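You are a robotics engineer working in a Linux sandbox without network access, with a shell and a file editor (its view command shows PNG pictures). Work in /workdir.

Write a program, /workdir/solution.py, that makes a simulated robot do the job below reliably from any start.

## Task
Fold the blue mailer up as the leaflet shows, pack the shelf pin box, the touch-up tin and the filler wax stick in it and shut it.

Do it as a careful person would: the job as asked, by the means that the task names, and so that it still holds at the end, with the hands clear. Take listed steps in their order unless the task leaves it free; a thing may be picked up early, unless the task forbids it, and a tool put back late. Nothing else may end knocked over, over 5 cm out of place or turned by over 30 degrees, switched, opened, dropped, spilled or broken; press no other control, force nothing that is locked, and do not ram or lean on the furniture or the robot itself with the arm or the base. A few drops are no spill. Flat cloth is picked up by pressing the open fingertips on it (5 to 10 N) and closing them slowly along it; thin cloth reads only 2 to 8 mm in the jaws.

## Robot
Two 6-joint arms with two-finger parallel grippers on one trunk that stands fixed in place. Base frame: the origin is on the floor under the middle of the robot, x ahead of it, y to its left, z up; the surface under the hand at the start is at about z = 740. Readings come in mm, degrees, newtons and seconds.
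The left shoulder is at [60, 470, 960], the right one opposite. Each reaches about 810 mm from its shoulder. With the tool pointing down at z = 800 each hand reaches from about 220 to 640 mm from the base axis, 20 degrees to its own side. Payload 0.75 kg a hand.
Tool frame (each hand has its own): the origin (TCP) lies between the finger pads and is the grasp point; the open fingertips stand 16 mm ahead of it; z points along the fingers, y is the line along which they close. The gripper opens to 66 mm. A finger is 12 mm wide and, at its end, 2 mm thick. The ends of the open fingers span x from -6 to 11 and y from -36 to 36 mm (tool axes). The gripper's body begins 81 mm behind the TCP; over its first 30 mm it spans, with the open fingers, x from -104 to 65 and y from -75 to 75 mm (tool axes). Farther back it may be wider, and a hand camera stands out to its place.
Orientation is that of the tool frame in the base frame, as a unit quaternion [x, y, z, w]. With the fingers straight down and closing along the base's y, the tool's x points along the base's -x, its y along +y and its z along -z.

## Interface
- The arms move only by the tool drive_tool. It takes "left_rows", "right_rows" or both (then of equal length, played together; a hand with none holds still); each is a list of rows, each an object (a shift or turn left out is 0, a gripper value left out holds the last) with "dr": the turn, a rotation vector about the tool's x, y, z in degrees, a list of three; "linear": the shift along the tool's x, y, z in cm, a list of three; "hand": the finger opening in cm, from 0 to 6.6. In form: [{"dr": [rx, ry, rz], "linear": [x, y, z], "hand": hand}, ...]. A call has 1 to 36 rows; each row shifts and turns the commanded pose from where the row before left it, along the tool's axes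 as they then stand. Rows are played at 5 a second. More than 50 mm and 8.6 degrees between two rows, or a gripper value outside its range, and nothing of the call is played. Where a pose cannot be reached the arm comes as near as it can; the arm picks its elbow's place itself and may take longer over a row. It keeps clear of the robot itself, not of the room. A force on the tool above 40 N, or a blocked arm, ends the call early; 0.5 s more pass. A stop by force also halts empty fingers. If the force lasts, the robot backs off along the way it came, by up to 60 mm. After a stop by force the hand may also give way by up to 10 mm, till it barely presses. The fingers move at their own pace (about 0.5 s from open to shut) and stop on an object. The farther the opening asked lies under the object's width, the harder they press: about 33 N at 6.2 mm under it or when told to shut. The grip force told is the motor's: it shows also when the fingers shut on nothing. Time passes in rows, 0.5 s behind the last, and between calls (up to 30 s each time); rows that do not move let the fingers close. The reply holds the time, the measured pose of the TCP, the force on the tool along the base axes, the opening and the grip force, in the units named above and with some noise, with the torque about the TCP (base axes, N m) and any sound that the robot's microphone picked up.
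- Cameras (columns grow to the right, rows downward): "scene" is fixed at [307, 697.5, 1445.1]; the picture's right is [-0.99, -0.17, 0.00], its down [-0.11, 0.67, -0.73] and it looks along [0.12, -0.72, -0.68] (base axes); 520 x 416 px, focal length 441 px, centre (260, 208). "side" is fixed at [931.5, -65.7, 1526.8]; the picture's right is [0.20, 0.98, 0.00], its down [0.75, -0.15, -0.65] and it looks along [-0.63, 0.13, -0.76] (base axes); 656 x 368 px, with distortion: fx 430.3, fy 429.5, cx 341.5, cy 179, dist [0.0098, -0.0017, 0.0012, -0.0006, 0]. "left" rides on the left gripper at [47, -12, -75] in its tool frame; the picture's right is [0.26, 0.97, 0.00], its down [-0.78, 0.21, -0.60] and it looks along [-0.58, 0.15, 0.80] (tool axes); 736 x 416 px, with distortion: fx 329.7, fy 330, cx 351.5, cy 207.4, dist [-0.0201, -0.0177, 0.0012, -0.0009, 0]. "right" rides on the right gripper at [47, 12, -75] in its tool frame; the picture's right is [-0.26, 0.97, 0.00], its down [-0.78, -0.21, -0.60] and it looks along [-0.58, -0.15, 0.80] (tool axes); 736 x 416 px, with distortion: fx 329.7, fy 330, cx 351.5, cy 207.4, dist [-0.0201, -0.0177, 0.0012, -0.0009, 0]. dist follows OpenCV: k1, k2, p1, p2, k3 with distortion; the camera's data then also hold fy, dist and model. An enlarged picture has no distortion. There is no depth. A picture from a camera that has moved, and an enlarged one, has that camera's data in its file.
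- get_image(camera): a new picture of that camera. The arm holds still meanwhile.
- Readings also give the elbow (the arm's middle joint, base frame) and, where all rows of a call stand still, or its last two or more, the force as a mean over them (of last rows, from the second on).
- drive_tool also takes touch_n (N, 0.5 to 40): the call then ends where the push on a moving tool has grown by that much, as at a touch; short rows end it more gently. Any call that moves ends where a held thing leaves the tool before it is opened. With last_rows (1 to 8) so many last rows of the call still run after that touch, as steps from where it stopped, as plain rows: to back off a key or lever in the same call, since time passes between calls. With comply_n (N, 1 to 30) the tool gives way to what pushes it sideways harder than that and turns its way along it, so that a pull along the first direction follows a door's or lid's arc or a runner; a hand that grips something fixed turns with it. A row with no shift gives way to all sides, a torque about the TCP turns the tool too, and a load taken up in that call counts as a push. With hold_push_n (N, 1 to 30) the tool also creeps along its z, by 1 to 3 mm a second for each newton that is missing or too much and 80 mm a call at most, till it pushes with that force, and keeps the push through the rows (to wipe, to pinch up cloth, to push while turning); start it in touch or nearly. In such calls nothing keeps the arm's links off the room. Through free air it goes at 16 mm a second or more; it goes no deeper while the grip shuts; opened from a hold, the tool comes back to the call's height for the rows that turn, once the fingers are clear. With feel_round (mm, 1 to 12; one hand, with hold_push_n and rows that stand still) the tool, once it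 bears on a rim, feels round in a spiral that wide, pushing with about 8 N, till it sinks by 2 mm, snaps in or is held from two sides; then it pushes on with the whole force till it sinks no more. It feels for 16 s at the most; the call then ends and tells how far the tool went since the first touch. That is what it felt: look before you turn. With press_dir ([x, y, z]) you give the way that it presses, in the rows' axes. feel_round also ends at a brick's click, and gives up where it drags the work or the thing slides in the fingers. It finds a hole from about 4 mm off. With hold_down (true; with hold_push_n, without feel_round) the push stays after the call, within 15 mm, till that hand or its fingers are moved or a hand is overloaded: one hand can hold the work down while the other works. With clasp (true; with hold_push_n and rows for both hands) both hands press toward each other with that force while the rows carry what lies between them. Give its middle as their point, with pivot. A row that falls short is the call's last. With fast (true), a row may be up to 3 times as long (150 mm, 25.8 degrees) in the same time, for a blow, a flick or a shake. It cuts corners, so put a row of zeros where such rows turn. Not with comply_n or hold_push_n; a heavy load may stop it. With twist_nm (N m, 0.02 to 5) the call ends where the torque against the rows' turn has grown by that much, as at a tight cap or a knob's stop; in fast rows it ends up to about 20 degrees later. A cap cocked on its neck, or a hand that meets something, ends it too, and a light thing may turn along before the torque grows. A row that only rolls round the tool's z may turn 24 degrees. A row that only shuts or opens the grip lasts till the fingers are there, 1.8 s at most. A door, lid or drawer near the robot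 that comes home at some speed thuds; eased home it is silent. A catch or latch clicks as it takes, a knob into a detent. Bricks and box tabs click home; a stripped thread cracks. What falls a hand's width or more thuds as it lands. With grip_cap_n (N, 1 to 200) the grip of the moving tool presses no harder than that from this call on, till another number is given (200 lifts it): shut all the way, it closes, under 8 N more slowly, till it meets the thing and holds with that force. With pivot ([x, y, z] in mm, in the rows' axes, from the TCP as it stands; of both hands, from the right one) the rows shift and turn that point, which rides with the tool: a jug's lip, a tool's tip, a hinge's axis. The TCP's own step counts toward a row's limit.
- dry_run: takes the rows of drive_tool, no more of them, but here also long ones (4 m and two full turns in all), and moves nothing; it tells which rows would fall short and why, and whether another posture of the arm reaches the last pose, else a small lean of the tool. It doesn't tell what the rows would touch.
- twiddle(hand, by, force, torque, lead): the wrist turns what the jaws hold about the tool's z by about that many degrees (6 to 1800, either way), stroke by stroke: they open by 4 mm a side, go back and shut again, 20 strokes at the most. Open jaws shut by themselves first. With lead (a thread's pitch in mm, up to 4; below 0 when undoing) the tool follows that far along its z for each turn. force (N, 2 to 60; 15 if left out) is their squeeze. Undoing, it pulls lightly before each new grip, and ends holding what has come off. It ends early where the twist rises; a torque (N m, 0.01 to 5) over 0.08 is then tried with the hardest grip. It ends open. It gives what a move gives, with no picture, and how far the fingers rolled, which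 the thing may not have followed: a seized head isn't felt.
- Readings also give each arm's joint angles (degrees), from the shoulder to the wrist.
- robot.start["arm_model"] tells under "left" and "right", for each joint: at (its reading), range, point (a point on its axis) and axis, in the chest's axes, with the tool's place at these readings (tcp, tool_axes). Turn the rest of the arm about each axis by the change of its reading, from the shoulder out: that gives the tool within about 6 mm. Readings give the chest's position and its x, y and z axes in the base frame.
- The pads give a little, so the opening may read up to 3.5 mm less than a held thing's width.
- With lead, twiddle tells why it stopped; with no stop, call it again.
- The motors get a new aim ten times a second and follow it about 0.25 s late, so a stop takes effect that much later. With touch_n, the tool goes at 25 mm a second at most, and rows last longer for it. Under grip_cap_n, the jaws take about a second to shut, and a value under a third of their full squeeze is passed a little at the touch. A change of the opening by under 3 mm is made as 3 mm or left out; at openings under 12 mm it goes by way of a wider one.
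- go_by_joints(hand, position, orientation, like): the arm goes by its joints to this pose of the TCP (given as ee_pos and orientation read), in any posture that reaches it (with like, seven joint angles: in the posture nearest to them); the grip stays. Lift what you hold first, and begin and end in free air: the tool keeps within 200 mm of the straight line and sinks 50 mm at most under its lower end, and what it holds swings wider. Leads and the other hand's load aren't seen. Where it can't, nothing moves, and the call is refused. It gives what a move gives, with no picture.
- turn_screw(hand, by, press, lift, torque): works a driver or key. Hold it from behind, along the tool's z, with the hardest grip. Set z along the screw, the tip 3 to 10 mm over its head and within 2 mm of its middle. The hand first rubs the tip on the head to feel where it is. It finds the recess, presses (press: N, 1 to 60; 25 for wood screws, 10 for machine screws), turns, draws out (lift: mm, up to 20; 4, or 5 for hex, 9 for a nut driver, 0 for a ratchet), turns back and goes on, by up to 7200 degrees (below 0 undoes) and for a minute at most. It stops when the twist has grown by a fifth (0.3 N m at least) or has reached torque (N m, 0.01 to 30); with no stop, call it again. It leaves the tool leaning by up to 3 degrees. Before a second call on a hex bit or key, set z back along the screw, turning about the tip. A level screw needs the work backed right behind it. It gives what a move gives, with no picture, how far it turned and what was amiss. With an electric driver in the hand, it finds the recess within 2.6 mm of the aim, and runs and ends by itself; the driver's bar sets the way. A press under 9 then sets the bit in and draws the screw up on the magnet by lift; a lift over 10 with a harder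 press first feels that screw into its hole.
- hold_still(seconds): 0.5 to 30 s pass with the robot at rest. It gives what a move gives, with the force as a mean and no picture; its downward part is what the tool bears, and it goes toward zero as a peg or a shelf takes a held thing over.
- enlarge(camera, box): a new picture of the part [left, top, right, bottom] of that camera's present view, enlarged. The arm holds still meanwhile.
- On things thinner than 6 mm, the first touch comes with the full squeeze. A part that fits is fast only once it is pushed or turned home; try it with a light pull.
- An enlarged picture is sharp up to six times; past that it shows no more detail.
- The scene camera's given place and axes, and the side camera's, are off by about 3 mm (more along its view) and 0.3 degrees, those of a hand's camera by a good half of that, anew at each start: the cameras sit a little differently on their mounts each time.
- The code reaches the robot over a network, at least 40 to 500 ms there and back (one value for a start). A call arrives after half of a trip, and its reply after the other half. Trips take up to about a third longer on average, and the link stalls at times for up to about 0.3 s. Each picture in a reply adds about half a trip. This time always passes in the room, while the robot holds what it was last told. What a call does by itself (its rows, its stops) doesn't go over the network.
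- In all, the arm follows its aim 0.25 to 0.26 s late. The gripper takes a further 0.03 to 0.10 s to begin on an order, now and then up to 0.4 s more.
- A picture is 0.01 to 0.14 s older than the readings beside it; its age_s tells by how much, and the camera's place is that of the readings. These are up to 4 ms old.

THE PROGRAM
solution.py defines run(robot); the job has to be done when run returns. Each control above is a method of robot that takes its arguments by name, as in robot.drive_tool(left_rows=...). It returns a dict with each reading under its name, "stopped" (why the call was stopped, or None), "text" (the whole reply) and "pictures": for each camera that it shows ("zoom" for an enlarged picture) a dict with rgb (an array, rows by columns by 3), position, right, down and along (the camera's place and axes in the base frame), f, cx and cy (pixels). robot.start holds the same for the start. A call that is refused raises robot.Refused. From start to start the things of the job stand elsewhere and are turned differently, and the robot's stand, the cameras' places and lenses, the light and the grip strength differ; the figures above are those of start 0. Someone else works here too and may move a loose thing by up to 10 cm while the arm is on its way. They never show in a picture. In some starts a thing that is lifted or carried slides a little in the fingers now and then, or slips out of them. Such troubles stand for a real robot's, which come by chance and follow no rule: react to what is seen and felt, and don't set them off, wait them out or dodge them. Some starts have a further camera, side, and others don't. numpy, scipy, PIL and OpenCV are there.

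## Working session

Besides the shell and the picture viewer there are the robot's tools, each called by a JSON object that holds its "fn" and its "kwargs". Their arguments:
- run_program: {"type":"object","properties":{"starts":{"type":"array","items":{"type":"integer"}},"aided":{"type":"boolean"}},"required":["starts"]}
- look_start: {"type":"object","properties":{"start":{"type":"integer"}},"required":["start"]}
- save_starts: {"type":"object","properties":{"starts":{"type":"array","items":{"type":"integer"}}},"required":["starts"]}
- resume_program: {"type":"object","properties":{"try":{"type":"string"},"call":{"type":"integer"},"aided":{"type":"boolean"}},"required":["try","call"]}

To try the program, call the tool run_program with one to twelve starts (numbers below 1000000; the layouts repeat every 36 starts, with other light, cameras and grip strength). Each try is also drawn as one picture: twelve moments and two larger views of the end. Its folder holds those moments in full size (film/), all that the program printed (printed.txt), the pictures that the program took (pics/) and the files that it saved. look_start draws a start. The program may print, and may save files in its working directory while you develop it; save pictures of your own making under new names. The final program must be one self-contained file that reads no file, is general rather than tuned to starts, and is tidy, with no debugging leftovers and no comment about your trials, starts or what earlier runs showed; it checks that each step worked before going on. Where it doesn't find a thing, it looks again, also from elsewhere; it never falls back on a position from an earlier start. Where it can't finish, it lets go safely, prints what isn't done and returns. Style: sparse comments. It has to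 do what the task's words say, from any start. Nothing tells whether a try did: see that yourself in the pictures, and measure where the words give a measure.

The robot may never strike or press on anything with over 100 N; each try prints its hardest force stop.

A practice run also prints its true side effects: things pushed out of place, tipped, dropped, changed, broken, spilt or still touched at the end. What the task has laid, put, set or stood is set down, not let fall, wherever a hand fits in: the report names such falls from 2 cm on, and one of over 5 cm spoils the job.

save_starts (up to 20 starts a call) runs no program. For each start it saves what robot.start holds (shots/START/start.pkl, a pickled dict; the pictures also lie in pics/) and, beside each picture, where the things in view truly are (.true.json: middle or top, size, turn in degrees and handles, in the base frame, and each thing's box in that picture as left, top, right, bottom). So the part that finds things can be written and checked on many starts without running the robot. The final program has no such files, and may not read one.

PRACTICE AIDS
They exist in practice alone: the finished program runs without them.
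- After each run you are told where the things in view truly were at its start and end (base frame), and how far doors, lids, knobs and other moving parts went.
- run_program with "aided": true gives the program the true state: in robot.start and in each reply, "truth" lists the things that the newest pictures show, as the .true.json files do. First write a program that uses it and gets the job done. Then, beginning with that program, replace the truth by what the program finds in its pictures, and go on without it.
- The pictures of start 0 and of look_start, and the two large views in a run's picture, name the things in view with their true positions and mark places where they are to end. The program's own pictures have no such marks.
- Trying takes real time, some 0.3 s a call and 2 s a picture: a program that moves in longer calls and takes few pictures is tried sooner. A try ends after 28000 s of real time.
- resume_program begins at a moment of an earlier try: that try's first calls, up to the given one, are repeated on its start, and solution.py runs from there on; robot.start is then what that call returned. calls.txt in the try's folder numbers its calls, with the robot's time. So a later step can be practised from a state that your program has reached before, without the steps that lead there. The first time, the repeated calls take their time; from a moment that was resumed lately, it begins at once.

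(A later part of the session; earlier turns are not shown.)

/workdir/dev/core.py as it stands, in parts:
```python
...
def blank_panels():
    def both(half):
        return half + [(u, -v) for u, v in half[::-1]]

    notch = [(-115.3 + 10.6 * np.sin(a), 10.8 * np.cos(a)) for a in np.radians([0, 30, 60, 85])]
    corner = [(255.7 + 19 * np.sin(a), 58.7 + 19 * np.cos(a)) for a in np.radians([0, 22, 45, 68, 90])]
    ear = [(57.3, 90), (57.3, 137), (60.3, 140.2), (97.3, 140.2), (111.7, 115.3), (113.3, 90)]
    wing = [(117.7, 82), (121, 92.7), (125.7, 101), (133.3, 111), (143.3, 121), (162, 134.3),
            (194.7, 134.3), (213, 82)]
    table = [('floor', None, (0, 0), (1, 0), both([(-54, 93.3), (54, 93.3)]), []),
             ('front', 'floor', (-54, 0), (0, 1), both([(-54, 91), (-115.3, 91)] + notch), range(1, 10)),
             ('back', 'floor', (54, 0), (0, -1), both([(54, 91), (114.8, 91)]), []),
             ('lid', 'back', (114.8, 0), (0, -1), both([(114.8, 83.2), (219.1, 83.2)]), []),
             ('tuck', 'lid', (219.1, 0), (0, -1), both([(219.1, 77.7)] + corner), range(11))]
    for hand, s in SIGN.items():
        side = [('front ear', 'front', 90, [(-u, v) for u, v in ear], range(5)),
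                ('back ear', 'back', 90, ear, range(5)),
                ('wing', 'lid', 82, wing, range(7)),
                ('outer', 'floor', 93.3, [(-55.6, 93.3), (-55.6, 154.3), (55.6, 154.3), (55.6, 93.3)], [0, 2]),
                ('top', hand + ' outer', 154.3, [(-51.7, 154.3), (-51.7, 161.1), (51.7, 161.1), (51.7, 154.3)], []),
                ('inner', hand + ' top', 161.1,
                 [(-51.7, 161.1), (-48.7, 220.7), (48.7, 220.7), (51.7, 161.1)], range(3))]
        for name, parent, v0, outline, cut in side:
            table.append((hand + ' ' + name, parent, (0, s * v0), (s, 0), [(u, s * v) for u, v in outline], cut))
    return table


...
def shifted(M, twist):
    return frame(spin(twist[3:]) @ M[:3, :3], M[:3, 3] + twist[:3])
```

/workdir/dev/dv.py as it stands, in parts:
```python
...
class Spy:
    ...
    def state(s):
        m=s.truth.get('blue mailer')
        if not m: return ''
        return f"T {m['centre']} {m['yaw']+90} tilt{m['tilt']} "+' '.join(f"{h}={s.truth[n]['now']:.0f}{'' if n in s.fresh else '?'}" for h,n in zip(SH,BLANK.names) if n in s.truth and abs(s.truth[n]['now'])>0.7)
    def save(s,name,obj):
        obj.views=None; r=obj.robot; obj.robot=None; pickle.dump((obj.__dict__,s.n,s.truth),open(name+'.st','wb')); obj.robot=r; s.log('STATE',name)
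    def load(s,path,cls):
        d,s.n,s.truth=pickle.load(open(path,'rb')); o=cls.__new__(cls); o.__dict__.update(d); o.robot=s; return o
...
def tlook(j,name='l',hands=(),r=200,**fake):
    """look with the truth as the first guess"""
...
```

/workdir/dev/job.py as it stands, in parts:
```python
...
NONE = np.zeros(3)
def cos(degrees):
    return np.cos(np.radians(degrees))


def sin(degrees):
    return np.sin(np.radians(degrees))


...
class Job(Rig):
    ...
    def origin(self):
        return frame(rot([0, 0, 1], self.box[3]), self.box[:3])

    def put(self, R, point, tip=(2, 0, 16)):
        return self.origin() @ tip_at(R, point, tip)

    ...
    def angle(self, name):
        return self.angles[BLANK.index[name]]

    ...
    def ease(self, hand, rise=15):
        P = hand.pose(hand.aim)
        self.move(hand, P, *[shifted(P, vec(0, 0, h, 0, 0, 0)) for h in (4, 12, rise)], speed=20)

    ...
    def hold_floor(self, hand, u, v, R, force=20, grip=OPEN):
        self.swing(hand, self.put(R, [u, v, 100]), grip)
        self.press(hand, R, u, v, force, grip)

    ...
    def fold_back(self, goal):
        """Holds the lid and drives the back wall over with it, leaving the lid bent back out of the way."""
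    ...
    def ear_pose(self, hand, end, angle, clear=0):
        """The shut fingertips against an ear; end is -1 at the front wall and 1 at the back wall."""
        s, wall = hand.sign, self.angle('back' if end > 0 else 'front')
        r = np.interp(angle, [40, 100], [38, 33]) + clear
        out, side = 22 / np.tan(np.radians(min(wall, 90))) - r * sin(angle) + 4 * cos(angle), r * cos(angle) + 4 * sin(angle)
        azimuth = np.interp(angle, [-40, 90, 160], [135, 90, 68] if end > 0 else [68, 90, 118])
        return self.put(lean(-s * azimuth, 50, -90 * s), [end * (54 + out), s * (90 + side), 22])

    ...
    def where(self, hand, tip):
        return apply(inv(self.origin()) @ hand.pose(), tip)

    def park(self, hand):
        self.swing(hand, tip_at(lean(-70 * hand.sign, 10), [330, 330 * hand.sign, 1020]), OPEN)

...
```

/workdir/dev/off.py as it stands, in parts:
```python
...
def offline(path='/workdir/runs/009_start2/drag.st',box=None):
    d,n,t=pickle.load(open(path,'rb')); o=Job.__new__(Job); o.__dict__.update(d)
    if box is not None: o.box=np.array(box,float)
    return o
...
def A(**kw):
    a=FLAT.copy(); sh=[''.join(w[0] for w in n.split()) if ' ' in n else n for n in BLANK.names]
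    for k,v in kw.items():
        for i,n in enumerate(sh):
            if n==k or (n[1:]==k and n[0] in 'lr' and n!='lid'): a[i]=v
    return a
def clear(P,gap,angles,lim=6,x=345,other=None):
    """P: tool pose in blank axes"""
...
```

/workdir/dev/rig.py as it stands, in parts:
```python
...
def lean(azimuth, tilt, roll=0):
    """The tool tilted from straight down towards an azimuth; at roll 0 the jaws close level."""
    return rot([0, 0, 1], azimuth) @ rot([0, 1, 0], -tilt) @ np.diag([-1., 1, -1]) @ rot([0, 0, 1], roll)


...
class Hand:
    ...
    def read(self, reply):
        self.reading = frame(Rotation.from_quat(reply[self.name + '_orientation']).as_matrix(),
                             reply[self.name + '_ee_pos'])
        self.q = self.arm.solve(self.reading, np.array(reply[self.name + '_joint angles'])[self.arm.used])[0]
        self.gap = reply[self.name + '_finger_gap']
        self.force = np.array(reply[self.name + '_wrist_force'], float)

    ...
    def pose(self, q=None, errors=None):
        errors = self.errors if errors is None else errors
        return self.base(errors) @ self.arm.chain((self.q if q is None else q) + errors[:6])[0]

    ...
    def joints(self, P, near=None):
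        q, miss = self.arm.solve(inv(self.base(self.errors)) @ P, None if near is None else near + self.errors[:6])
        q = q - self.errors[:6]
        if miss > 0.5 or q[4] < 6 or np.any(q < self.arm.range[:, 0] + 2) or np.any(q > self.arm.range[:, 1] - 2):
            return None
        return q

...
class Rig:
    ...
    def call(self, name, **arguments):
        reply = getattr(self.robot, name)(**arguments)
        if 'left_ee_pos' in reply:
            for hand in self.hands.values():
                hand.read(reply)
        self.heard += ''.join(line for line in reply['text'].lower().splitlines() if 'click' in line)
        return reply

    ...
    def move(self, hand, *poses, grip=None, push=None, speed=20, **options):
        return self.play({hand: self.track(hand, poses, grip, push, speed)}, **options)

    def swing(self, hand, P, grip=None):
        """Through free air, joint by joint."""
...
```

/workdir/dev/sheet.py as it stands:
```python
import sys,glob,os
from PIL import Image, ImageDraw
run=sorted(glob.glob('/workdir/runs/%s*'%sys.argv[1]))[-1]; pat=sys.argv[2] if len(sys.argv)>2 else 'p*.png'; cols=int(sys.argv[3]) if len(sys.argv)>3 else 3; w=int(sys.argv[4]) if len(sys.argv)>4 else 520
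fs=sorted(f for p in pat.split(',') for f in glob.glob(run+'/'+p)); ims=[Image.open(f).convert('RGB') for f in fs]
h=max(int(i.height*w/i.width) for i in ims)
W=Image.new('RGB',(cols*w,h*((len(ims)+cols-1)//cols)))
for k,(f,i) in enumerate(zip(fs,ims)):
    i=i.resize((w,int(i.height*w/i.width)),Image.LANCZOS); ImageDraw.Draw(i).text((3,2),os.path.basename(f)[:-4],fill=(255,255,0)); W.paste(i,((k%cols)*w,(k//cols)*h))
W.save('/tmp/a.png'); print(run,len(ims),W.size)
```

```bash
cd /workdir; cat dev/job.py; cat dev/dv.py; cat solution.py; cat dev/off.py; cat dev/fake.py; cat dev/r.sh
```

```text
from rig import *


UP = vec(0, 0, 1)
NONE = np.zeros(3)


def cos(degrees):
    return np.cos(np.radians(degrees))


def sin(degrees):
    return np.sin(np.radians(degrees))


def lowest_tip(R, gap=OPEN):
    """The lowest point of the open fingers' inner edges, in tool axes."""
    return vec(2 - 6 * np.sign(np.round(R[2, 0], 1)), -gap / 2 * np.sign(R[2, 1]), 16)


class Job(Rig):
    def start(self):
        views = [self.mask(view, name, vec(400, 50, TABLE)) for name, view in self.fixed.items()]
        for hand in self.hands.values():
            self.reset(hand)
        self.play({hand: self.track(hand, [tip_at(lean(-70 * hand.sign, 10), [330, 330 * hand.sign, 1020])], speed=35)
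                   for hand in self.hands.values()})
        for name in self.fixed:
            self.fixed[name] = self.mask(View(self.call('get_image', camera=name)['pictures'][name]), name, vec(400, 50, TABLE))
            views.append(self.fixed[name])
        self.box, score = search_blank(views)
        self.angles = FLAT.copy()
        self.robot.log('search', self.box, round(score, 2))
        views = [self.fixed_view(name, self.at(70, 0, 0), 270) for name in self.fixed]
        fit = Fit([v for v in views if v], self.box, FLAT, 10, FLAT, (3, 0.005), (14, 10, 7, 5, 3, 2, 2))
        self.box = fit.pose
        self.robot.log('fit', self.box, round(fit.share, 2), fit.matched.sum(), self.robot.state())
        for view in views:
            if view:
                self.fixed[view.name].pose = view.pose
        for hand in self.hands.values():
            self.survey(hand)

    def at(self, u, v, w):
        return apply(self.origin(), [u, v, w])

    def origin(self):
        return frame(rot([0, 0, 1], self.box[3]), self.box[:3])

    def put(self, R, point, tip=(2, 0, 16)):
        return self.origin() @ tip_at(R, point, tip)

    def look(self, pose_sd=4, angle_sd=FLAT, reaches=(8, 6, 4, 3, 2, 2), hands=()):
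        target = self.at(30, 0, 40)
        views = [self.fixed_view(name, target, 240) for name in self.fixed]
        views = [v for v in views if v] + [self.hand_view(hand, target) for hand in hands]
        fit = Fit(views, self.box, self.angles, pose_sd, angle_sd, (0.2, 0.0002), reaches)
        self.box, self.angles, self.views = fit.pose, fit.angles, views
        return fit

    def angle(self, name):
        return self.angles[BLANK.index[name]]

    def press(self, hand, R, u, v, force=18, grip=OPEN):
        corner = (2 - 6 * np.sign(round(R[2, 0], 1)), 0, 16)
        self.move(hand, self.put(R, [u, v, 12], corner), speed=15, grip=grip)
        self.move(hand, self.put(R, [u, v, 3], corner), self.put(R, [u, v, 2.5], corner),
                  push=[NONE, -force * UP], speed=4)

    def ease(self, hand, rise=15):
        P = hand.pose(hand.aim)
        self.move(hand, P, *[shifted(P, vec(0, 0, h, 0, 0, 0)) for h in (4, 12, rise)], speed=20)

    def scoop(self, hand, R, hinge, out, radius, force=10):
        """Lifts a flat flap by pressing a fingertip against its edge."""
        out, tip = vec(*out, 0), lowest_tip(R)

        def at(angle, r):
            return self.put(R, vec(*hinge, 0) + r * (cos(angle) * out + sin(angle) * UP), tip)

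        def push(inward, up):
            return self.origin()[:3, :3] @ (up * UP - inward * out)

        self.move(hand, self.put(R, vec(*hinge, 12) + (radius + 4) * out, tip), grip=OPEN)
        self.move(hand, at(0, radius + 4), at(0, radius + 4), push=[NONE, -4 * UP], speed=4)
        self.move(hand, at(0, radius), push=push(force, -2), speed=2)
        arc = [(5, 1), (12, 1), (22, 0.9), (32, 0.8), (42, 0.7), (52, 0.6)]
        self.move(hand, *[at(angle, radius) for angle, _ in arc],
                  push=[push(force * share * cos(angle), 1 - force * share * sin(angle)) for angle, share in arc])
        self.robot.log('scoop', self.where(hand, tip), self.robot.state())
        self.move(hand, at(50, radius + 12), at(30, radius + 20))

    def crack_front(self):
        """One finger holds the floor down beside the crease while the other lifts the wall by its notch."""
        hand, press = self.left, -16 * UP

        def at(turn, gap, inside, w=3):
            return self.put(rot([0, 1, 0], turn) @ lean(-90, 27), [inside - 54, 2.5, w], (8, gap / 2, 16))

        self.swing(hand, at(-2.6, OPEN, 12, 90), OPEN)
        self.move(hand, at(-2.6, OPEN, 12, 12), speed=15)
        self.move(hand, *[at(-2.6, OPEN, 12)] * 2, push=[NONE, press], speed=4)
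        self.move(hand, *[at(-2.6, 61, 12)] * 5, push=press, grip=42, grip_cap_n=12)
        hand.spot, span = vec(8, 28, 16), hand.gap - 3
        self.move(hand, at(40, span, 10), push=press, speed=21)
        hand.spot = Hand.spot
        self.move(hand, at(40, span, 10, 5), at(37, span + 4, 8, 12), at(20, OPEN, -1, 14), at(0, OPEN, 0, 30),
                  grip=[span + 3, span + 6, OPEN, OPEN], speed=15)

    def set_crease(self, hand, pose, push, goal, reached):
        """Leans on a fold till it has reached the goal, and holds it there so that the crease sets."""
        aim, held = goal, 0
        for _ in range(12):
            self.call('hold_still', seconds=4)
            angle = reached()
            self.robot.log('crease', round(angle), aim, hand.force, self.robot.state())
            held += angle > goal - 4
            if held == 3:
                break
            if abs(angle - goal) > 2:
                aim += np.clip(goal - angle, -4, 2.5)
                self.move(hand, pose(aim), push=push, speed=5)

    def push_front(self, goal):
        hand, rest, R, axes = self.left, self.angle('front'), lean(-90, 30), self.origin()[:3, :3]

        def gap(angle):
            return np.interp(angle, [60, 120], [OPEN, 32])

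        def at(angle, clear=0):
            r, drop = np.interp(angle, [80, 105], [61.3, 47]), np.interp(angle, [80, 105], [13, 0])
            point = [-54 - r * cos(angle) - 1.5 * sin(angle) - clear, 30, max(2, r * sin(angle) + 1.5 - 1.5 * cos(angle) - drop)]
            return self.put(R, point, (8, -gap(angle) / 2, 16))

        def push(angle):
            return axes @ vec(np.interp(angle, [30, 70, 150], [8, 4, 3]), 0, np.interp(angle, [30, 90, 150], [2, 0, -5]))

        def reached():
            u, _, w = self.where(hand, (8, -hand.gap / 2, 16))
            return np.degrees(np.arctan2(w - 1.5, -54 - u)) + 2

        self.move(hand, shifted(at(rest, 7), vec(0, 0, 25, 0, 0, 0)), at(rest, 7), grip=gap(rest), speed=12)
        arc = np.r_[np.arange(rest, goal - 5, 10), goal]
        self.move(hand, *map(at, arc), push=[push(a) for a in arc], grip=gap(arc), speed=8, grip_cap_n=200)
        self.set_crease(hand, at, push(goal), goal, reached)
        arc = [130, 110, 90, 75]
        self.move(hand, *map(at, arc), shifted(at(75), vec(0, 0, 50, 0, 0, 0)), grip=gap(arc + [75]), speed=15)

    def crack_wing(self):
        holder, R = lean(80, 35), lean(-90, 25, -90)
        self.swing(self.right, self.put(holder, [172, -35, 90]), OPEN)
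        self.press(self.right, holder, 172, -35, 22)
        self.swing(self.left, self.put(R, [174, 145, 90], lowest_tip(R)), OPEN)
        self.scoop(self.left, R, (174, 82), (0, 1), 52.3)
        self.ease(self.right, 90)

    def hold_floor(self, hand, u, v, R, force=20, grip=OPEN):
        self.swing(hand, self.put(R, [u, v, 100]), grip)
        self.press(hand, R, u, v, force, grip)

    def lift_lid(self):
        hand, tip = self.left, (2, 33, 16)

        def under(back):
            lid = back + min(0.5 * back, 12)
            point = [54 + 61 * cos(back) + 60 * cos(lid), 80, 61 * sin(back) + 60 * sin(lid)]
            return self.put(lean(-90, 57, min(0, 1.1 * back - 90)), point, tip)

        self.move(hand, self.put(lean(-90, 55, -90), [174, 146, 12], tip), grip=OPEN)
        self.move(hand, *[self.put(lean(-90, 55, -90), [174, v, w], tip) for v, w in ((140, 2), (120, 2), (96, 3))], speed=8)
        self.robot.log('under', self.where(hand, tip), self.robot.state())
        self.move(hand, *[under(back) for back in (10, 25, 40, 55, 70, 84)], speed=10)
        self.robot.log('lifted', self.where(hand, tip), self.robot.state())
        away = shifted(under(33), np.r_[self.origin()[:3, 1] * 75, 0, 0, 0])
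        self.call('hold_still', seconds=6)
        self.move(hand, under(70), under(50), under(33), away)

    def lid_grip(self, back, lid, depth=0):
        """The left hand on the lid from the side; lid is its angle to the table."""
        along, face = vec(cos(lid), 0, sin(lid)), vec(-sin(lid), 0, cos(lid))
        z = vec(0, -cos(25), 0) - sin(25) * along
        point = vec(54 + 60.8 * cos(back), 62, 1.5 + 60.8 * sin(back)) + 42 * along + depth * z
        return self.put(np.c_[np.cross(-face, z), -face, z], point)

    def fold_back(self, goal):
        """Holds the lid and drives the back wall over with it, leaving the lid bent back out of the way."""
        hand, rest, at, axes = self.left, self.angle('back'), self.lid_grip, self.origin()[:3, :3]
        lid = rest + self.angle('lid')

        def reached():
            w = self.where(hand, (2, 0, 16))[2] - 1.5 - 42 * sin(80)
            return 180 - np.degrees(np.arcsin(np.clip(w / 60.8, 0, 1)))

        self.move(hand, at(rest, lid, -95), grip=OPEN)
        self.move(hand, at(rest, lid), speed=12)
        self.move(hand, *[at(rest, lid)] * 4, grip=0, grip_cap_n=200)
        self.robot.log('in', hand.gap, self.robot.state())
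        stages = [(max(rest, back), lid) for back, lid in ((70, 40), (90, 30), (105, 22), (120, 20))]
        self.move(hand, *[at(*s) for s in stages], push=[axes @ vec(-sin(b), 0, cos(b)) * b / 25 for b, _ in stages], speed=8)
        self.call('hold_still', seconds=10)
        self.robot.log('lid', hand.gap, hand.force, self.robot.state())
        self.move(hand, at(130, 50), push=axes @ vec(-2, 0, -6), speed=8)
        self.ease(self.right, 30)
        self.move(self.right, shifted(self.right.pose(self.right.aim), vec(-20, -90, 110, 0, 0, 0)))
        self.robot.log('free', hand.gap, hand.force, self.robot.state())
        self.move(hand, at(140, 70), at(goal, 80), push=-7 * UP, speed=6)
        self.set_crease(hand, lambda back: at(back, 80), -7 * UP, goal, reached)
        self.move(hand, at(135, 75), at(120, 65), at(105, 50), speed=10)
        self.move(hand, at(95, 40), at(95, 40, -95), grip=OPEN, speed=12)

    def ear_pose(self, hand, end, angle, clear=0):
        """The shut fingertips against an ear; end is -1 at the front wall and 1 at the back wall."""
        s, wall = hand.sign, self.angle('back' if end > 0 else 'front')
        r = np.interp(angle, [40, 100], [38, 33]) + clear
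        out, side = 22 / np.tan(np.radians(min(wall, 90))) - r * sin(angle) + 4 * cos(angle), r * cos(angle) + 4 * sin(angle)
        azimuth = np.interp(angle, [-40, 90, 160], [135, 90, 68] if end > 0 else [68, 90, 118])
        return self.put(lean(-s * azimuth, 50, -90 * s), [end * (54 + out), s * (90 + side), 22])

    def fold_ear(self, hand, end, goal):
        rest = self.angle('%s %s ear' % (hand.name, 'back' if end > 0 else 'front'))
        axes, s = self.origin()[:3, :3], hand.sign

        def at(angle, clear=0):
            return self.ear_pose(hand, end, angle, clear)

        def push(angle):
            return axes @ vec(-end * cos(angle), -s * sin(angle), 0) * np.interp(angle - rest, [0, 120], [0, 3])

        start = max(rest - 22, -66)
        self.swing(hand, shifted(at(start, 45), vec(0, 0, 30, 0, 0, 0)), 0)
        self.move(hand, at(start, 30), at(start), speed=12)
        arc = np.r_[np.arange(start + 15, goal - 7, 15), goal]
        self.move(hand, *map(at, arc), push=[push(a) for a in arc], speed=10)
        self.robot.log('ear', self.where(hand, (2, 0, 16)), hand.force, self.robot.state())
        self.call('hold_still', seconds=12)
        self.robot.log('held', self.where(hand, (2, 0, 16)), hand.force, self.robot.state())
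        self.move(hand, at(130), at(100), at(75), shifted(at(75), axes @ vec(0, 40 * s, 40) @ np.eye(3, 6)), speed=15)

    def where(self, hand, tip):
        return apply(inv(self.origin()) @ hand.pose(), tip)

    def park(self, hand):
        self.swing(hand, tip_at(lean(-70 * hand.sign, 10), [330, 330 * hand.sign, 1020]), OPEN)

    def survey(self, hand):
        s, sightings = hand.sign, []
        for azimuth, tilt, roll, u, v, height in [(70, 5, 0, 40, 30, 210), (40, 25, 0, 70, 20, 130),
                                                  (90, 30, 80, 0, 80, 150), (50, 10, 130, 20, 90, 200),
                                                  (100, 40, -80, 90, 70, 130), (30, 35, -130, 50, 90, 170),
                                                  (80, 15, -60, 110, 40, 190), (60, 45, 60, 20, 60, 110)]:
            R = lean(-s * azimuth, tilt, s * roll)
            sight = R @ [-0.5, 0.15 * s, 0.85]
            eye = self.at(u, s * v, 0) + sight * (height + 70) / sight[2]
            P = tip_at(R, eye, (47, -12 * s, -75))
            P[0, 3] = np.clip(P[0, 3], 260, 520)
            for _ in range(6):
                if hand.reaches(P):
                    break
                P[1, 3] += 25 * s
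            else:
                continue
            self.swing(hand, P)
            self.robot.log(hand.name, 'miss', hand.pose()[:3, 3] - P[:3, 3], 'dq', np.round((hand.q - hand.aim) * 100).astype(int))
            hand.learn_play()
            view = self.hand_view(hand, self.at(0, 0, 0))
            C = view.pose
            information = locate_camera(view, self.box, (8, 0.05))
            self.robot.log('   view', information is not None, view.pose[:3, 3] - C[:3, 3], np.degrees(rotvec(view.pose[:3, :3] @ C[:3, :3].T)))
            if information is not None:
                sightings.append((view, information))
                trust = calibrate(hand, sightings)
        self.robot.log(hand.name, np.round(trust, 2), hand.errors * np.r_[np.ones(9), [57] * 3, 1, 1, 1, [57] * 3], np.round(hand.play * 100))
        self.park(hand)
import pickle, os, time
from PIL import Image
from rig import *
import fitcam
np.set_printoptions(precision=1,suppress=True,linewidth=200)
KEY=lambda n:{'front wall':'front','back wall':'back','tuck flap':'tuck'}.get(n,n.replace(' wall top',' top').replace(' wall','').replace('lid wing','wing'))
SH=[''.join(w[0] for w in n.split()) if ' ' in n else n for n in BLANK.names]
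class Spy:
    def __init__(s,robot):
        s.r=robot; s.start=robot.start; s.Refused=robot.Refused; s.n=0; s.truth={}; s.fresh=set(); s.k=0; s.out=open('log.txt','a'); s.note(robot.start); s.t=0
    def note(s,r):
        if r.get('truth'):
            s.fresh=set()
            for t in r['truth']: k=KEY(t['name'].replace('blue mailer ','')); s.truth[k]=t; s.fresh.add(k)
    def log(s,*a): print(s.n,*a,file=s.out,flush=True)
    def __getattr__(s,f):
        def call(**kw):
            s.n+=1
            try: r=getattr(s.r,f)(**kw)
            except Exception as e: s.log('REFUSED',f,str(e)[:300]); raise
            s.note(r); s.t=r.get('t',s.t)
            ex={k:v for k,v in r.items() if not any(x in k for x in ('ee_pos','orientation','force','torque','finger_gap','joint','elbow','chest','pictures','truth','text','stopped','taken','times;')) and k!='t'}
            if ex or r['stopped']: s.log('NOTE',f,r['stopped'],ex)
            return r
        return call
    def state(s):
        m=s.truth.get('blue mailer')
        if not m: return ''
        return f"T {m['centre']} {m['yaw']+90} tilt{m['tilt']} "+' '.join(f"{h}={s.truth[n]['now']:.0f}{'' if n in s.fresh else '?'}" for h,n in zip(SH,BLANK.names) if n in s.truth and abs(s.truth[n]['now'])>0.7)
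    def save(s,name,obj):
        obj.views=None; r=obj.robot; obj.robot=None; pickle.dump((obj.__dict__,s.n,s.truth),open(name+'.st','wb')); obj.robot=r; s.log('STATE',name)
    def load(s,path,cls):
        d,s.n,s.truth=pickle.load(open(path,'rb')); o=cls.__new__(cls); o.__dict__.update(d); o.robot=s; return o
    def img(s,rgb,name):
        s.k+=1; Image.fromarray(np.asarray(rgb).astype(np.uint8)).save(f'p{s.k:03d}_{s.n}_{name}.png')
def angs(a): return ' '.join(f'{h}={x:.0f}' for h,x in zip(SH,a) if abs(x)>0.7)
def true_box(j):
    m=j.robot.truth['blue mailer']; return vec(m['centre'][0],m['centre'][1],740,m['yaw']+90)
def snap(j,name='z',cams=('side',),r=230,c=(30,0,50)):
    for cam in cams:
        v=j.fixed_view(cam,j.at(*c),r)
        if v: j.robot.img(v.rgb,name)
def where(j,h,tip):
    return apply(inv(j.origin()),apply(h.pose(),tip))
FAKE=[]
def true_angles(j):
    return np.array([j.robot.truth[n]['now'] if n in j.robot.truth else 0. for n in BLANK.names])
def dump(j,views,name):
    s=j.robot; s.k+=1
    pickle.dump(dict(box=j.box,angles=j.angles,truth=dict(s.truth),fresh=set(s.fresh),views=[dict(name=v.name,pose=v.pose,f=v.f,centre=v.centre,dist=v.dist,rgb=v.rgb.astype(np.uint8),hidden=v.hidden) for v in views]),open(f'v{s.k:03d}_{name}.pkl','wb'))
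    for v in views: s.img(v.rgb,name+'_'+v.name)
def tlook(j,name='l',hands=(),r=200,**fake):
    """look with the truth as the first guess"""
    if FAKE:
        for k,v in fake.items(): j.angles[BLANK.index[k.replace('_',' ')]]=v
        return
    target=j.at(20,0,40)
    views=[j.hand_view(h,target) for h in hands]+[v for v in (j.fixed_view(n,target,r) for n in j.fixed) if v]
    j.box=true_box(j)+[0.8,2.3,0,0]; j.angles=true_angles(j)
    fit=Fit(views,j.box,j.angles,2,np.full(17,1.),(0.2,0.0002),(4,3,2,2)); j.box=fit.pose; dump(j,views,name)
    j.robot.log('LOOK',name,j.box,round(fit.share,2),j.robot.state())
import sys; sys.path.insert(0,'/workdir/dev')
from dv import *
from job import *
def run(robot):
    spy=Spy(robot); j=spy.load('/workdir/runs/024_start2/one.st',Job)
    L,Rr=j.left,j.right; L.spot=Hand.spot
    j.hold_floor(Rr,62,-50,lean(90,35))
    j.push_front(150); tlook(j,'front',[L],front=90)
    j.ease(Rr,90)
    spy.save('front',j)
    j.crack_wing(); tlook(j,'wing',left_wing=24)
    j.hold_floor(Rr,-22,-10,lean(180,0))
    spy.save('wing',j)
    j.lift_lid(); tlook(j,'lid',[L],back=42)
    spy.save('lid',j)
    j.fold_back(152); tlook(j,'back',[L])
    spy.save('back',j)
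import sys; sys.path.insert(0,'/workdir/dev')
import pickle
from job import *
np.set_printoptions(precision=1,suppress=True,linewidth=200)
def offline(path='/workdir/runs/009_start2/drag.st',box=None):
    d,n,t=pickle.load(open(path,'rb')); o=Job.__new__(Job); o.__dict__.update(d)
    if box is not None: o.box=np.array(box,float)
    return o
def _samples():
    out=[]
    for o,eq in zip(BLANK.outline,BLANK.sides):
        lo,hi=o.min(0),o.max(0); g=np.stack(np.meshgrid(np.arange(lo[0],hi[0],3),np.arange(lo[1],hi[1],3)),-1).reshape(-1,2)
        g=g[(g@eq[:,:2].T+eq[:,2]).max(1)<=0]
        e=np.vstack([np.linspace(o[k-1],o[k],int(norm(o[k]-o[k-1])/2)+2) for k in range(len(o))]); g=np.vstack([g,e])
        out.append(np.vstack([np.c_[g,np.zeros(len(g))],np.c_[g,np.full(len(g),3.)]]))
    return out
SAMP=_samples(); PN=['f+','f-','rail','body','block','cam']
def A(**kw):
    a=FLAT.copy(); sh=[''.join(w[0] for w in n.split()) if ' ' in n else n for n in BLANK.names]
    for k,v in kw.items():
        for i,n in enumerate(sh):
            if n==k or (n[1:]==k and n[0] in 'lr' and n!='lid'): a[i]=v
    return a
def clear(P,gap,angles,lim=6,x=345,other=None):
    """P: tool pose in blank axes"""
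    F=BLANK.frames(vec(0,0,0,0),angles); res=[]
    for pn,X in zip(PN,gripper_parts(gap)):
        W=apply(P,X); eq=ConvexHull(W).equations
        if W[:,2].min()<lim: res.append((pn,'table',W[:,2].min()))
        for n,M,S in zip(BLANK.names,F,SAMP):
            d=(apply(M,S)@eq[:,:3].T+eq[:,3]).max(1).min()
            if d<lim: res.append((pn,n,d))
        D=np.vstack([np.linspace(a,b,8) for a in W for b in W])
        d=np.maximum(D[:,0]+x-172,D[:,2]-93).min()
        if d<lim+6: res.append((pn,'bench',d))
        if other is not None:
            for qn,Y in zip(PN,gripper_parts(other[1])):
                V=apply(other[0],Y); e2=ConvexHull(V).equations; D2=np.vstack([np.linspace(a,b,8) for a in V for b in V])
                d=min((D@e2[:,:3].T+e2[:,3]).max(1).min(),(D2@eq[:,:3].T+eq[:,3]).max(1).min())
                if d<lim+14: res.append((pn,'other '+qn,d))
    return '; '.join(f'{a}/{b} {d:.0f}' for a,b,d in res)
"""kinematic dry run of solution.py: python3 dev/fake.py"""
import sys,os,runpy,traceback; sys.path.insert(0,'/workdir/dev'); os.makedirs('/tmp/fk',exist_ok=True); os.chdir('/tmp/fk')
import rig,job,dv
from rig import *
class R:
    start={}; Refused=Exception
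ext={}
def play(self,tracks,**o):
    for h,steps in tracks.items():
        for q,p,g in steps:
            e=ext.setdefault(h.name,[q.copy(),q.copy(),0]); e[0]=np.minimum(e[0],q); e[1]=np.maximum(e[1],q); e[2]=max(e[2],abs(q-h.aim).max())
            h.command=h.lead(q,p); h.q=q; h.grip=h.gap=g
    return {'stopped':None,'text':''}
rig.Rig.play=play; rig.Rig.fixed_view=lambda *a:None; rig.Rig.call=lambda *a,**k:{'stopped':None,'text':''}
class F: share=1; sd=np.zeros(30); matched=expected=np.ones(17)*20
job.Job.look=lambda *a,**k:F
dv.Spy.log=lambda *a:None; dv.Spy.save=lambda *a:None; dv.shot=lambda *a,**k:None; dv.FAKE.append(1)
oj=rig.Hand.joints
def joints(s,P,near=None):
    q=oj(s,P,near)
    if q is None: s.bad=(s.arm.solve(inv(s.base(s.errors))@P,near),P[:3,3])
    return q
rig.Hand.joints=joints
try: runpy.run_path('/workdir/solution.py')['run'](R())
except Exception as e:
    tb=traceback.extract_tb(e.__traceback__); print('FAIL',repr(e))
    for f in tb[1:]:
        if 'rig.py' not in f.filename: print('  ',os.path.basename(f.filename),f.lineno,f.line[:130])
    t=e.__traceback__
    while t.tb_next: t=t.tb_next
    h=t.tb_frame.f_locals.get('hand')
    if h is not None and hasattr(h,'bad'): print(h.bad)
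for k,e in ext.items(): print(k,e[0].round(),e[1].round(),'step',round(e[2],1))
#!/bin/bash
d=$(ls -d /workdir/runs/$1* | tail -1); cat $d/log.txt; tail -5 $d/printed.txt
```

```bash
cd /workdir; dev/r.sh 028 | tail -30; ls runs/028_start2 runs/028_start2/film; python3 dev/sheet.py 028 'p*back*.png' 3 600
```

```text
74 creep 145 [-9.6  8.3 13.1] T [345.0, 5.0, 741.0] -3.0 tilt0 front=142 lfe=-12 rfe=-12 rbe=1
75 creep 149 [-10.3   9.   14.8] T [345.0, 5.0, 741.0] -3.0 tilt0 front=146 lfe=-23 rfe=-23 rbe=1
76 held 151 [-5.5  2.  10.6] T [345.0, 5.0, 741.0] -3.0 tilt0 front=148 lfe=-32 rfe=-32 rbe=1
80 LOOK front [345.8   7.6 740.   -3.3] 0.91 T [345.0, 5.0, 741.0] -3.0 tilt0 front=88 lfe=-16 rfe=-16 rbe=1
81 STATE front
89 scoop [172.5 118.9  36.2] T [345.0, 5.0, 742.0] -3.0 tilt0 front=88? lfe=-16? lw=46 rfe=-16? rbe=1
93 LOOK wing [346.2   7.7 740.   -3.4] 0.92 T [345.0, 5.0, 742.0] -3.0 tilt0 front=88? lfe=-16? lw=20 rfe=-16? rbe=1
96 STATE wing
98 under [174.5  98.3   3.4] T [345.0, 5.0, 741.0] -3.0 tilt0 front=88 lfe=-16 lw=26 rfe=-16 rbe=1?
99 lifted [ 58.1  85.2 118. ] T [345.0, 5.0, 741.0] -3.0 tilt0 front=88 back=84 lid=8 lfe=-16 lw=21 rfe=-16 rbe=1
104 LOOK lid [345.8   7.6 740.   -3.5] 0.89 T [345.0, 5.0, 741.0] -3.0 tilt0 front=88 back=44 lid=1 lfe=-16 lw=21 rfe=-16 rbe=1
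104 STATE lid
107 in 1.8 T [345.0, 5.0, 741.0] -3.0 tilt0 front=88 back=45 lfe=-16 lw=7 rfe=-16 rbe=1
108 70 40 2.2 [14.7 -6.8 -8.8] T [345.0, 5.0, 741.0] -3.0 tilt0 front=88 back=68 lid=-24 lfe=-16 lw=6 rfe=-16 rbe=1
109 90 30 2.2 [ 7.9 -1.2  1.5] T [345.0, 5.0, 741.0] -3.0 tilt0 front=88 back=89 lid=-55 lfe=-16 lw=6 rfe=-16 rbe=1
110 105 22 2.0 [ 7.2 -2.6  1.3] T [345.0, 5.0, 741.0] -3.0 tilt0 front=88 back=106 lid=-81 lfe=-16 lw=7 rfe=-16 rbe=1
111 118 22 2.0 [14.5 -5.2 -3.9] T [345.0, 5.0, 741.0] -3.0 tilt0 front=88 back=120 lid=-96 lfe=-16 lw=7 rfe=-16 rbe=1
112 128 45 2.0 [11.5 -3.8 -4.8] T [345.0, 5.0, 741.0] -3.0 tilt0 front=88 back=132 lid=-86 lfe=-16? lw=7 rfe=-16
115 free 1.8 [ 6.5 -1.8 -0.7] T [343.0, 6.0, 741.0] -4.0 tilt0 front=88 back=134 lid=-84 lfe=-16 lw=8 rfe=-16
116 creep 142 [ 7.1 -0.3  7.1] T [343.0, 6.0, 741.0] -3.0 tilt0 front=88 back=142 lid=-61 lfe=-16 lbe=-10 lw=8 rfe=-16
117 creep 146 [ 1.6  4.  21.5] T [343.0, 6.0, 741.0] -3.0 tilt0 front=88 back=145 lid=-65 lfe=-16 lbe=-15 lw=8 rfe=-16
118 creep 148 [ 0.6  7.1 24.5] T [343.0, 5.0, 741.0] -3.0 tilt0 front=88 back=147 lid=-67 lfe=-16 lbe=-22 lw=8 rfe=-16
120 held 163 [ 0.   4.2 18. ] T [343.0, 5.0, 741.0] -3.0 tilt0 front=88 back=162 lid=-82 lfe=-16 lbe=-78 lw=8 rfe=-16
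125 LOOK back [337.9   9.3 740.   -3.8] 0.76 T [337.0, 7.0, 741.0] -4.0 tilt0 front=88 back=99? lid=-49 lfe=-16? lbe=-44 lw=15 rfe=-16 rbe=-44
125 STATE back
runs/028_start2:
back.st
calls.txt
film
film.png
front.st
lid.st
log.txt
p002_80_front_left.png
p003_80_front_scene.png
p004_80_front_side.png
p006_93_wing_scene.png
p007_93_wing_side.png
p009_104_lid_left.png
p010_104_lid_scene.png
p011_104_lid_side.png
p013_125_back_left.png
p014_125_back_scene.png
p015_125_back_side.png
pics
printed.txt
solution.py
v001_front.pkl
v005_wing.pkl
v008_lid.pkl
v012_back.pkl
wing.st

runs/028_start2/film:
00_173s.png
01_187s.png
02_203s.png
03_214s.png
04_227s.png
05_239s.png
06_239s.png
07_252s.png
08_265s.png
09_280s.png
10_296s.png
11_303s.png
/workdir/runs/028_start2 3 (1800, 480)
```

View /tmp/a.png

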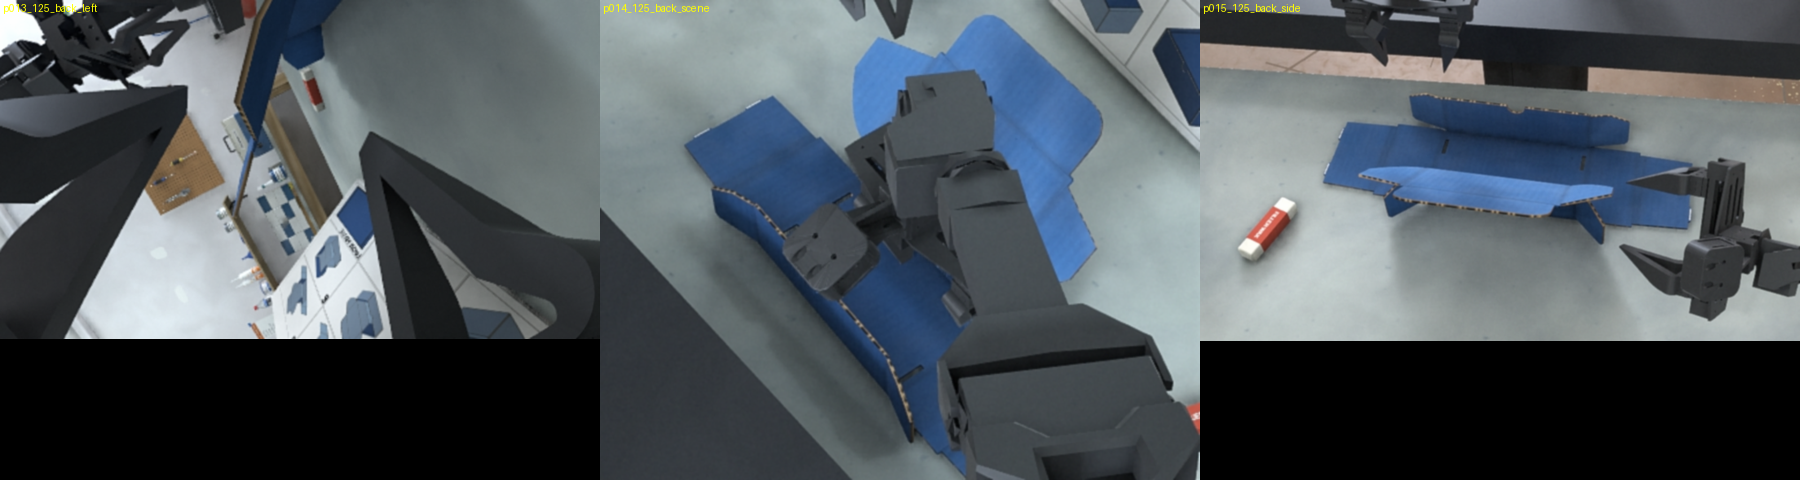

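```bash
cd /workdir; python3 - <<'E'
import re
s=open('dev/job.py').read()
a=s.index("    def ear_pose"); b=s.index("    def where")
s=s[:a]+'''    def ear_pose(self, hand, end, angle, clear=0):
        """The shut fingertips against an ear; end is -1 at the front wall and 1 at the back wall."""
        s, wall = hand.sign, self.angle('back' if end > 0 else 'front')
        r = np.interp(angle, [-30, 100], [36, 33]) + clear
        out, side = 22 / np.tan(np.radians(wall)) - r * sin(angle) + 4 * cos(angle), r * cos(angle) + 4 * sin(angle)
        azimuth = np.interp(angle, [-40, 90, 160], [105, 85, 66] if end > 0 else [95, 95, 112])
        return self.put(lean(-s * azimuth, 48), [end * (54 + out), s * (90 + side), 22])

    def fold_ear(self, hand, end, goal):
        rest = self.angle('%s %s ear' % (hand.name, 'back' if end > 0 else 'front'))
        axes, s = self.origin()[:3, :3], hand.sign

        def at(angle, aside=0, up=0):
            return shifted(self.ear_pose(hand, end, angle), np.r_[axes @ vec(0, s * aside, up), NONE])

        def push(angle):
            return axes @ vec(-end * cos(angle), -s * sin(angle), 0) * np.interp(angle - rest, [0, 120], [0, 3])

        start = max(rest - 36, -80)
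        self.swing(hand, at(start, 55, 60), 0)
        self.move(hand, at(start, 50, 5), at(start), speed=12)
        arc = np.r_[np.arange(start + 15, goal - 7, 15), goal]
        self.move(hand, *map(at, arc), push=[push(a) for a in arc], speed=10)
        self.robot.log('ear', self.where(hand, (2, 0, 16)), hand.force, self.robot.state())
        self.call('hold_still', seconds=12)
        self.robot.log('held', self.where(hand, (2, 0, 16)), hand.force, self.robot.state())
        self.move(hand, at(130), at(100), at(75), at(75, 45, 60), speed=15)

'''+s[b:]
open('dev/job.py','w').write(s)
E
cat > /tmp/t.py <<'E'
import sys; sys.path.insert(0,'/workdir/dev')
from off import *
j=offline('/workdir/runs/028_start2/back.st',box=(350,0,740,0)); O=inv(j.origin())
j.angles=A(front=90,back=92,lid=-50)
for h in (j.left,j.right):
  s=h.sign; H=j.put(lean(180,0),[-15,-40*s,3])
  for end,rest in ((-1,-18),(1,-25)):
    q=None
    for a in (rest-36,rest,30,90,130,160):
        P=j.ear_pose(h,end,a); q=h.joints(P,q)
        ang=A(front=90,back=92,lid=-50,fe=-18 if s>0 else 95,be=-25 if s>0 else 95)
        ang[BLANK.index[h.name+' back ear']]=-25; ang[BLANK.index[h.name+' front ear']]=95
        ang[BLANK.index[h.name+(' front ear' if end<0 else ' back ear')]]=max(a,rest)
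        print(h.name,end,a,q if q is None else q.round(),clear(O@P,0,ang,x=350,other=(O@H,36)))
E
python3 /tmp/t.py
```

```text
left -1 -54 [  43.   29.  131.  110.   38. -154.] f+/left front ear -5
left -1 -18 [  38.   29.  130.  105.   40. -153.] f+/left front ear -3; f-/left front ear -3
left -1 30 [  35.   31.  125.   98.   40. -147.] f+/left front ear -4; f-/left front ear 1
left -1 90 [  37.   34.  118.   95.   39. -140.] f+/left front ear -1; f-/left front ear -1
left -1 130 [  38.   37.  110.   82.   44. -133.] f+/left front ear 0; f-/left front ear -1; rail/left wing 4
left -1 160 [  40.   39.  106.   75.   47. -131.] f+/left front ear 1; f-/front 3; f-/left front ear -1; rail/left wing 0
left 1 -61 [  27.   47.   89.   65.   55. -121.] f+/left wing 6; f-/left back ear 3; f-/left wing -0; rail/left wing 1
left 1 -25 [  26.   43.   96.   68.   52. -126.] f+/left back ear -0; f-/left back ear -4
left 1 30 [  29.   37.  110.   83.   43. -133.] f+/left back ear 0; f-/left back ear -1
left 1 90 [  36.   35.  115.  101.   35. -139.] f+/left back ear -1; f-/left back ear -1
left 1 130 [  42.   35.  116.  120.   27. -144.] f+/left back ear -1; f-/left back ear -0; rail/left wing 6
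left 1 160 [  45.   36.  114.  136.   22. -151.] f+/back 2; f+/lid 2; f+/left back ear -1; f+/left wing 4; f-/left back ear 1; rail/left wing 3; rail/other rail 16
right -1 -54 [  42.   29.  133.  114.   37. -157.] f-/right front ear -5
right -1 -18 [  38.   29.  132.  109.   38. -156.] f+/right front ear -3; f-/right front ear -3
right -1 30 [  35.   31.  127.  102.   39. -150.] f+/right front ear 0; f-/right front ear -4
right -1 90 [  37.   33.  120.   98.   38. -143.] f+/right front ear -1; f-/right front ear -1
right -1 130 [  38.   37.  112.   85.   42. -136.] f+/right front ear -1; f-/right front ear -0; rail/right wing 4
right -1 160 [  39.   38.  108.   79.   45. -134.] f+/front 3; f+/right front ear -1; f-/right front ear -0; rail/right wing 0
right 1 -61 [  26.   45.   91.   67.   52. -124.] f+/right back ear 3; f+/right wing -0; f-/right wing 6; rail/right wing 1
right 1 -25 [  25.   42.   99.   71.   50. -128.] f+/right back ear -3; f-/right back ear -0
right 1 30 [  28.   37.  112.   86.   41. -136.] f+/right back ear -1; f-/right back ear 0
right 1 90 [  35.   34.  118.  105.   33. -142.] f+/right back ear -0; f-/right back ear -1
right 1 130 [  41.   34.  118.  125.   26. -148.] f+/right back ear -0; f-/right back ear -1; rail/right wing 6
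right 1 160 [  44.   35.  116.  140.   21. -154.] f+/right back ear 0; f-/back 2; f-/lid 2; f-/right back ear -1; f-/right wing 4; rail/right wing 3; rail/other rail 16
```

```bash
cd /workdir; python3 - <<'E'
s=open('dev/job.py').read()
s=s.replace("""        r = np.interp(angle, [-30, 100], [36, 33]) + clear
        out, side = 22 / np.tan(np.radians(wall)) - r * sin(angle) + 4 * cos(angle), r * cos(angle) + 4 * sin(angle)
        azimuth = np.interp(angle, [-40, 90, 160], [105, 85, 66] if end > 0 else [95, 95, 112])
        return self.put(lean(-s * azimuth, 48), [end * (54 + out), s * (90 + side), 22])""",
"""        r, off = np.interp(angle, [-30, 100], [38, 33]), 4 + clear
        out, side = 22 / np.tan(np.radians(wall)) - r * sin(angle) + off * cos(angle), r * cos(angle) + off * sin(angle)
        azimuth = np.interp(angle, [-30, 90, 160], [112, 85, 68] if end > 0 else [80, 92, 108])
        return self.put(lean(-s * azimuth, 54), [end * (54 + out), s * (90 + side), 22])""")
s=s.replace("""        def at(angle, aside=0, up=0):
            return shifted(self.ear_pose(hand, end, angle), np.r_""","""        def at(angle, clear=0, aside=0, up=0):
            return shifted(self.ear_pose(hand, end, angle, clear), np.r_""")
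s=s.replace("""        start = max(rest - 36, -80)
        self.swing(hand, at(start, 55, 60), 0)
        self.move(hand, at(start, 50, 5), at(start), speed=12)
        arc = np.r_[np.arange(start + 15, goal - 7, 15), goal]""","""        self.swing(hand, at(rest, 17, 50, 60), 0)
        self.move(hand, at(rest, 17, 40, 3), at(rest, 17), speed=12)
        arc = np.r_[np.arange(rest, goal - 7, 15), goal]""")
s=s.replace("at(75, 45, 60)","at(75, 0, 45, 60)")
open('dev/job.py','w').write(s)
E
sed -i 's/for a in (rest-36,rest,30,90,130,160):/for a,c in ((rest,17),(rest,0),(30,0),(90,0),(130,0),(160,0)):/; s/P=j.ear_pose(h,end,a)/P=j.ear_pose(h,end,a,c)/; s/for h in (j.left,j.right)/for h in (j.left,)/' /tmp/t.py; python3 /tmp/t.py
cat > solution.py <<'E'
import sys; sys.path.insert(0,'/workdir/dev')
from dv import *
from job import *
def run(robot):
    spy=Spy(robot); j=spy.load('/workdir/runs/028_start2/lid.st',Job)
    L,Rr=j.left,j.right
    j.fold_back(150); tlook(j,'back',[L],back=92,lid=-55,left_back_ear=-22,right_back_ear=-22)
    spy.save('back',j)
    for h,o in ((L,Rr),(Rr,L)):
        j.move(h,shifted(h.pose(h.aim),vec(-20,40*h.sign,60,0,0,0)))
        j.park(h)
        j.hold_floor(o,-15,-40*h.sign,lean(180,0),grip=36)
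        for end in (-1,1):
            j.fold_ear(h,end,158); tlook(j,'ear',[h])
        j.ease(o,110); j.park(h)
        spy.save(h.name+'ears',j)
E
python3 dev/fake.py
```

```text
left -1 -18 [  45.   30.  140.  140.   46. -172.] f+/left front ear 4; rail/bench 2
left -1 -18 [  41.   31.  138.  136.   46. -170.] f+/left front ear -4; f-/left front ear 0
left -1 30 [  36.   33.  131.  120.   45. -162.] f+/left front ear -1; f-/left front ear 1
left -1 90 [  36.   36.  121.  107.   44. -151.] f+/left front ear -0; f-/left front ear -0
left -1 130 [  37.   39.  113.   94.   47. -144.] f+/left front ear 0; f-/left front ear -1
left -1 160 [  38.   40.  109.   87.   49. -140.] f+/left front ear 1; f-/front 2; f-/left front ear -1; rail/left back ear 3; rail/left wing 5
left 1 -25 [  23.   51.   84.   66.   64. -127.] 
left 1 -25 [  23.   48.   90.   67.   63. -130.] f+/left back ear 1; f-/left back ear -4
left 1 30 [  26.   41.  108.   84.   51. -140.] f+/left back ear 1; f-/left back ear -1
left 1 90 [  34.   37.  117.  110.   41. -149.] f+/left back ear -0; f-/left back ear -0
left 1 130 [  40.   37.  118.  128.   35. -154.] f+/left back ear -1; f-/left back ear 0
left 1 160 [  43.   38.  116.  141.   31. -159.] f+/back 3; f+/lid 3; f+/left back ear -1; f+/left wing 5; f-/left back ear 1; rail/left wing 4
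FAIL Stuck('the right hand does not reach')
   solution.py 14 j.fold_ear(h,end,158); tlook(j,'ear',[h])
   job.py 230 self.move(hand, at(rest, 17, 40, 3), at(rest, 17), speed=12)
((array([  44.2,   22.3,  150.2,  142.9,   47.9, -174.7]), np.float64(0.0020995833621251093)), array([ 248.5, -162.8,  798.8]))
left [  11.  -15.   61.    1.   33. -173.] [ 57.  62. 147. 132.  90. -48.] step 10.1
right [  21.  -16.   69.    3.   40. -167.] [ 60.  50. 152. 139.  76. -49.] step 6.8
```

```bash
cd /workdir; python3 - <<'E'
s=open('dev/job.py').read()
s=s.replace("""        return self.put(lean(-s * azimuth, 54), [end * (54 + out), s * (90 + side), 22])""",
"""        roll = np.interp(angle, [-30, 90], [-35, 0]) * (end < 0)
        return self.put(lean(-s * azimuth, 54, s * roll), [end * (54 + out), s * (90 + side), 22])""")
open('dev/job.py','w').write(s)
E
python3 /tmp/t.py | head -4; python3 dev/fake.py
```

```text
left -1 -18 [  45.   30.  140.  140.   46. -140.] f+/left front ear -0; rail/bench 11
left -1 -18 [  41.   31.  138.  135.   46. -138.] f+/left front ear -3; f-/left front ear -4
left -1 30 [  36.   33.  131.  119.   45. -144.] f+/left front ear -2; f-/left front ear -0
left -1 90 [  36.   36.  121.  107.   44. -151.] f+/left front ear -0; f-/left front ear -0
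left [  11.  -15.   61.    1.   33. -155.] [ 57.  62. 147. 132.  90. -48.] step 10.1
right [  17.  -16.   69.    3.   30. -166.] [ 60.  50. 152. 154.  76. -49.] step 7.3
```

```bash
cd /workdir; sed -i 's/at(rest, 17, 50, 60)/at(rest, 20, 50, 60)/; s/at(rest, 17, 40, 3), at(rest, 17)/at(rest, 20, 40, 3), at(rest, 20)/' dev/job.py; python3 dev/fake.py
```

```text
left [  11.  -15.   61.    1.   33. -155.] [ 57.  62. 147. 132.  90. -48.] step 10.1
right [  17.  -16.   69.    3.   30. -166.] [ 60.  50. 152. 154.  76. -49.] step 7.3
```

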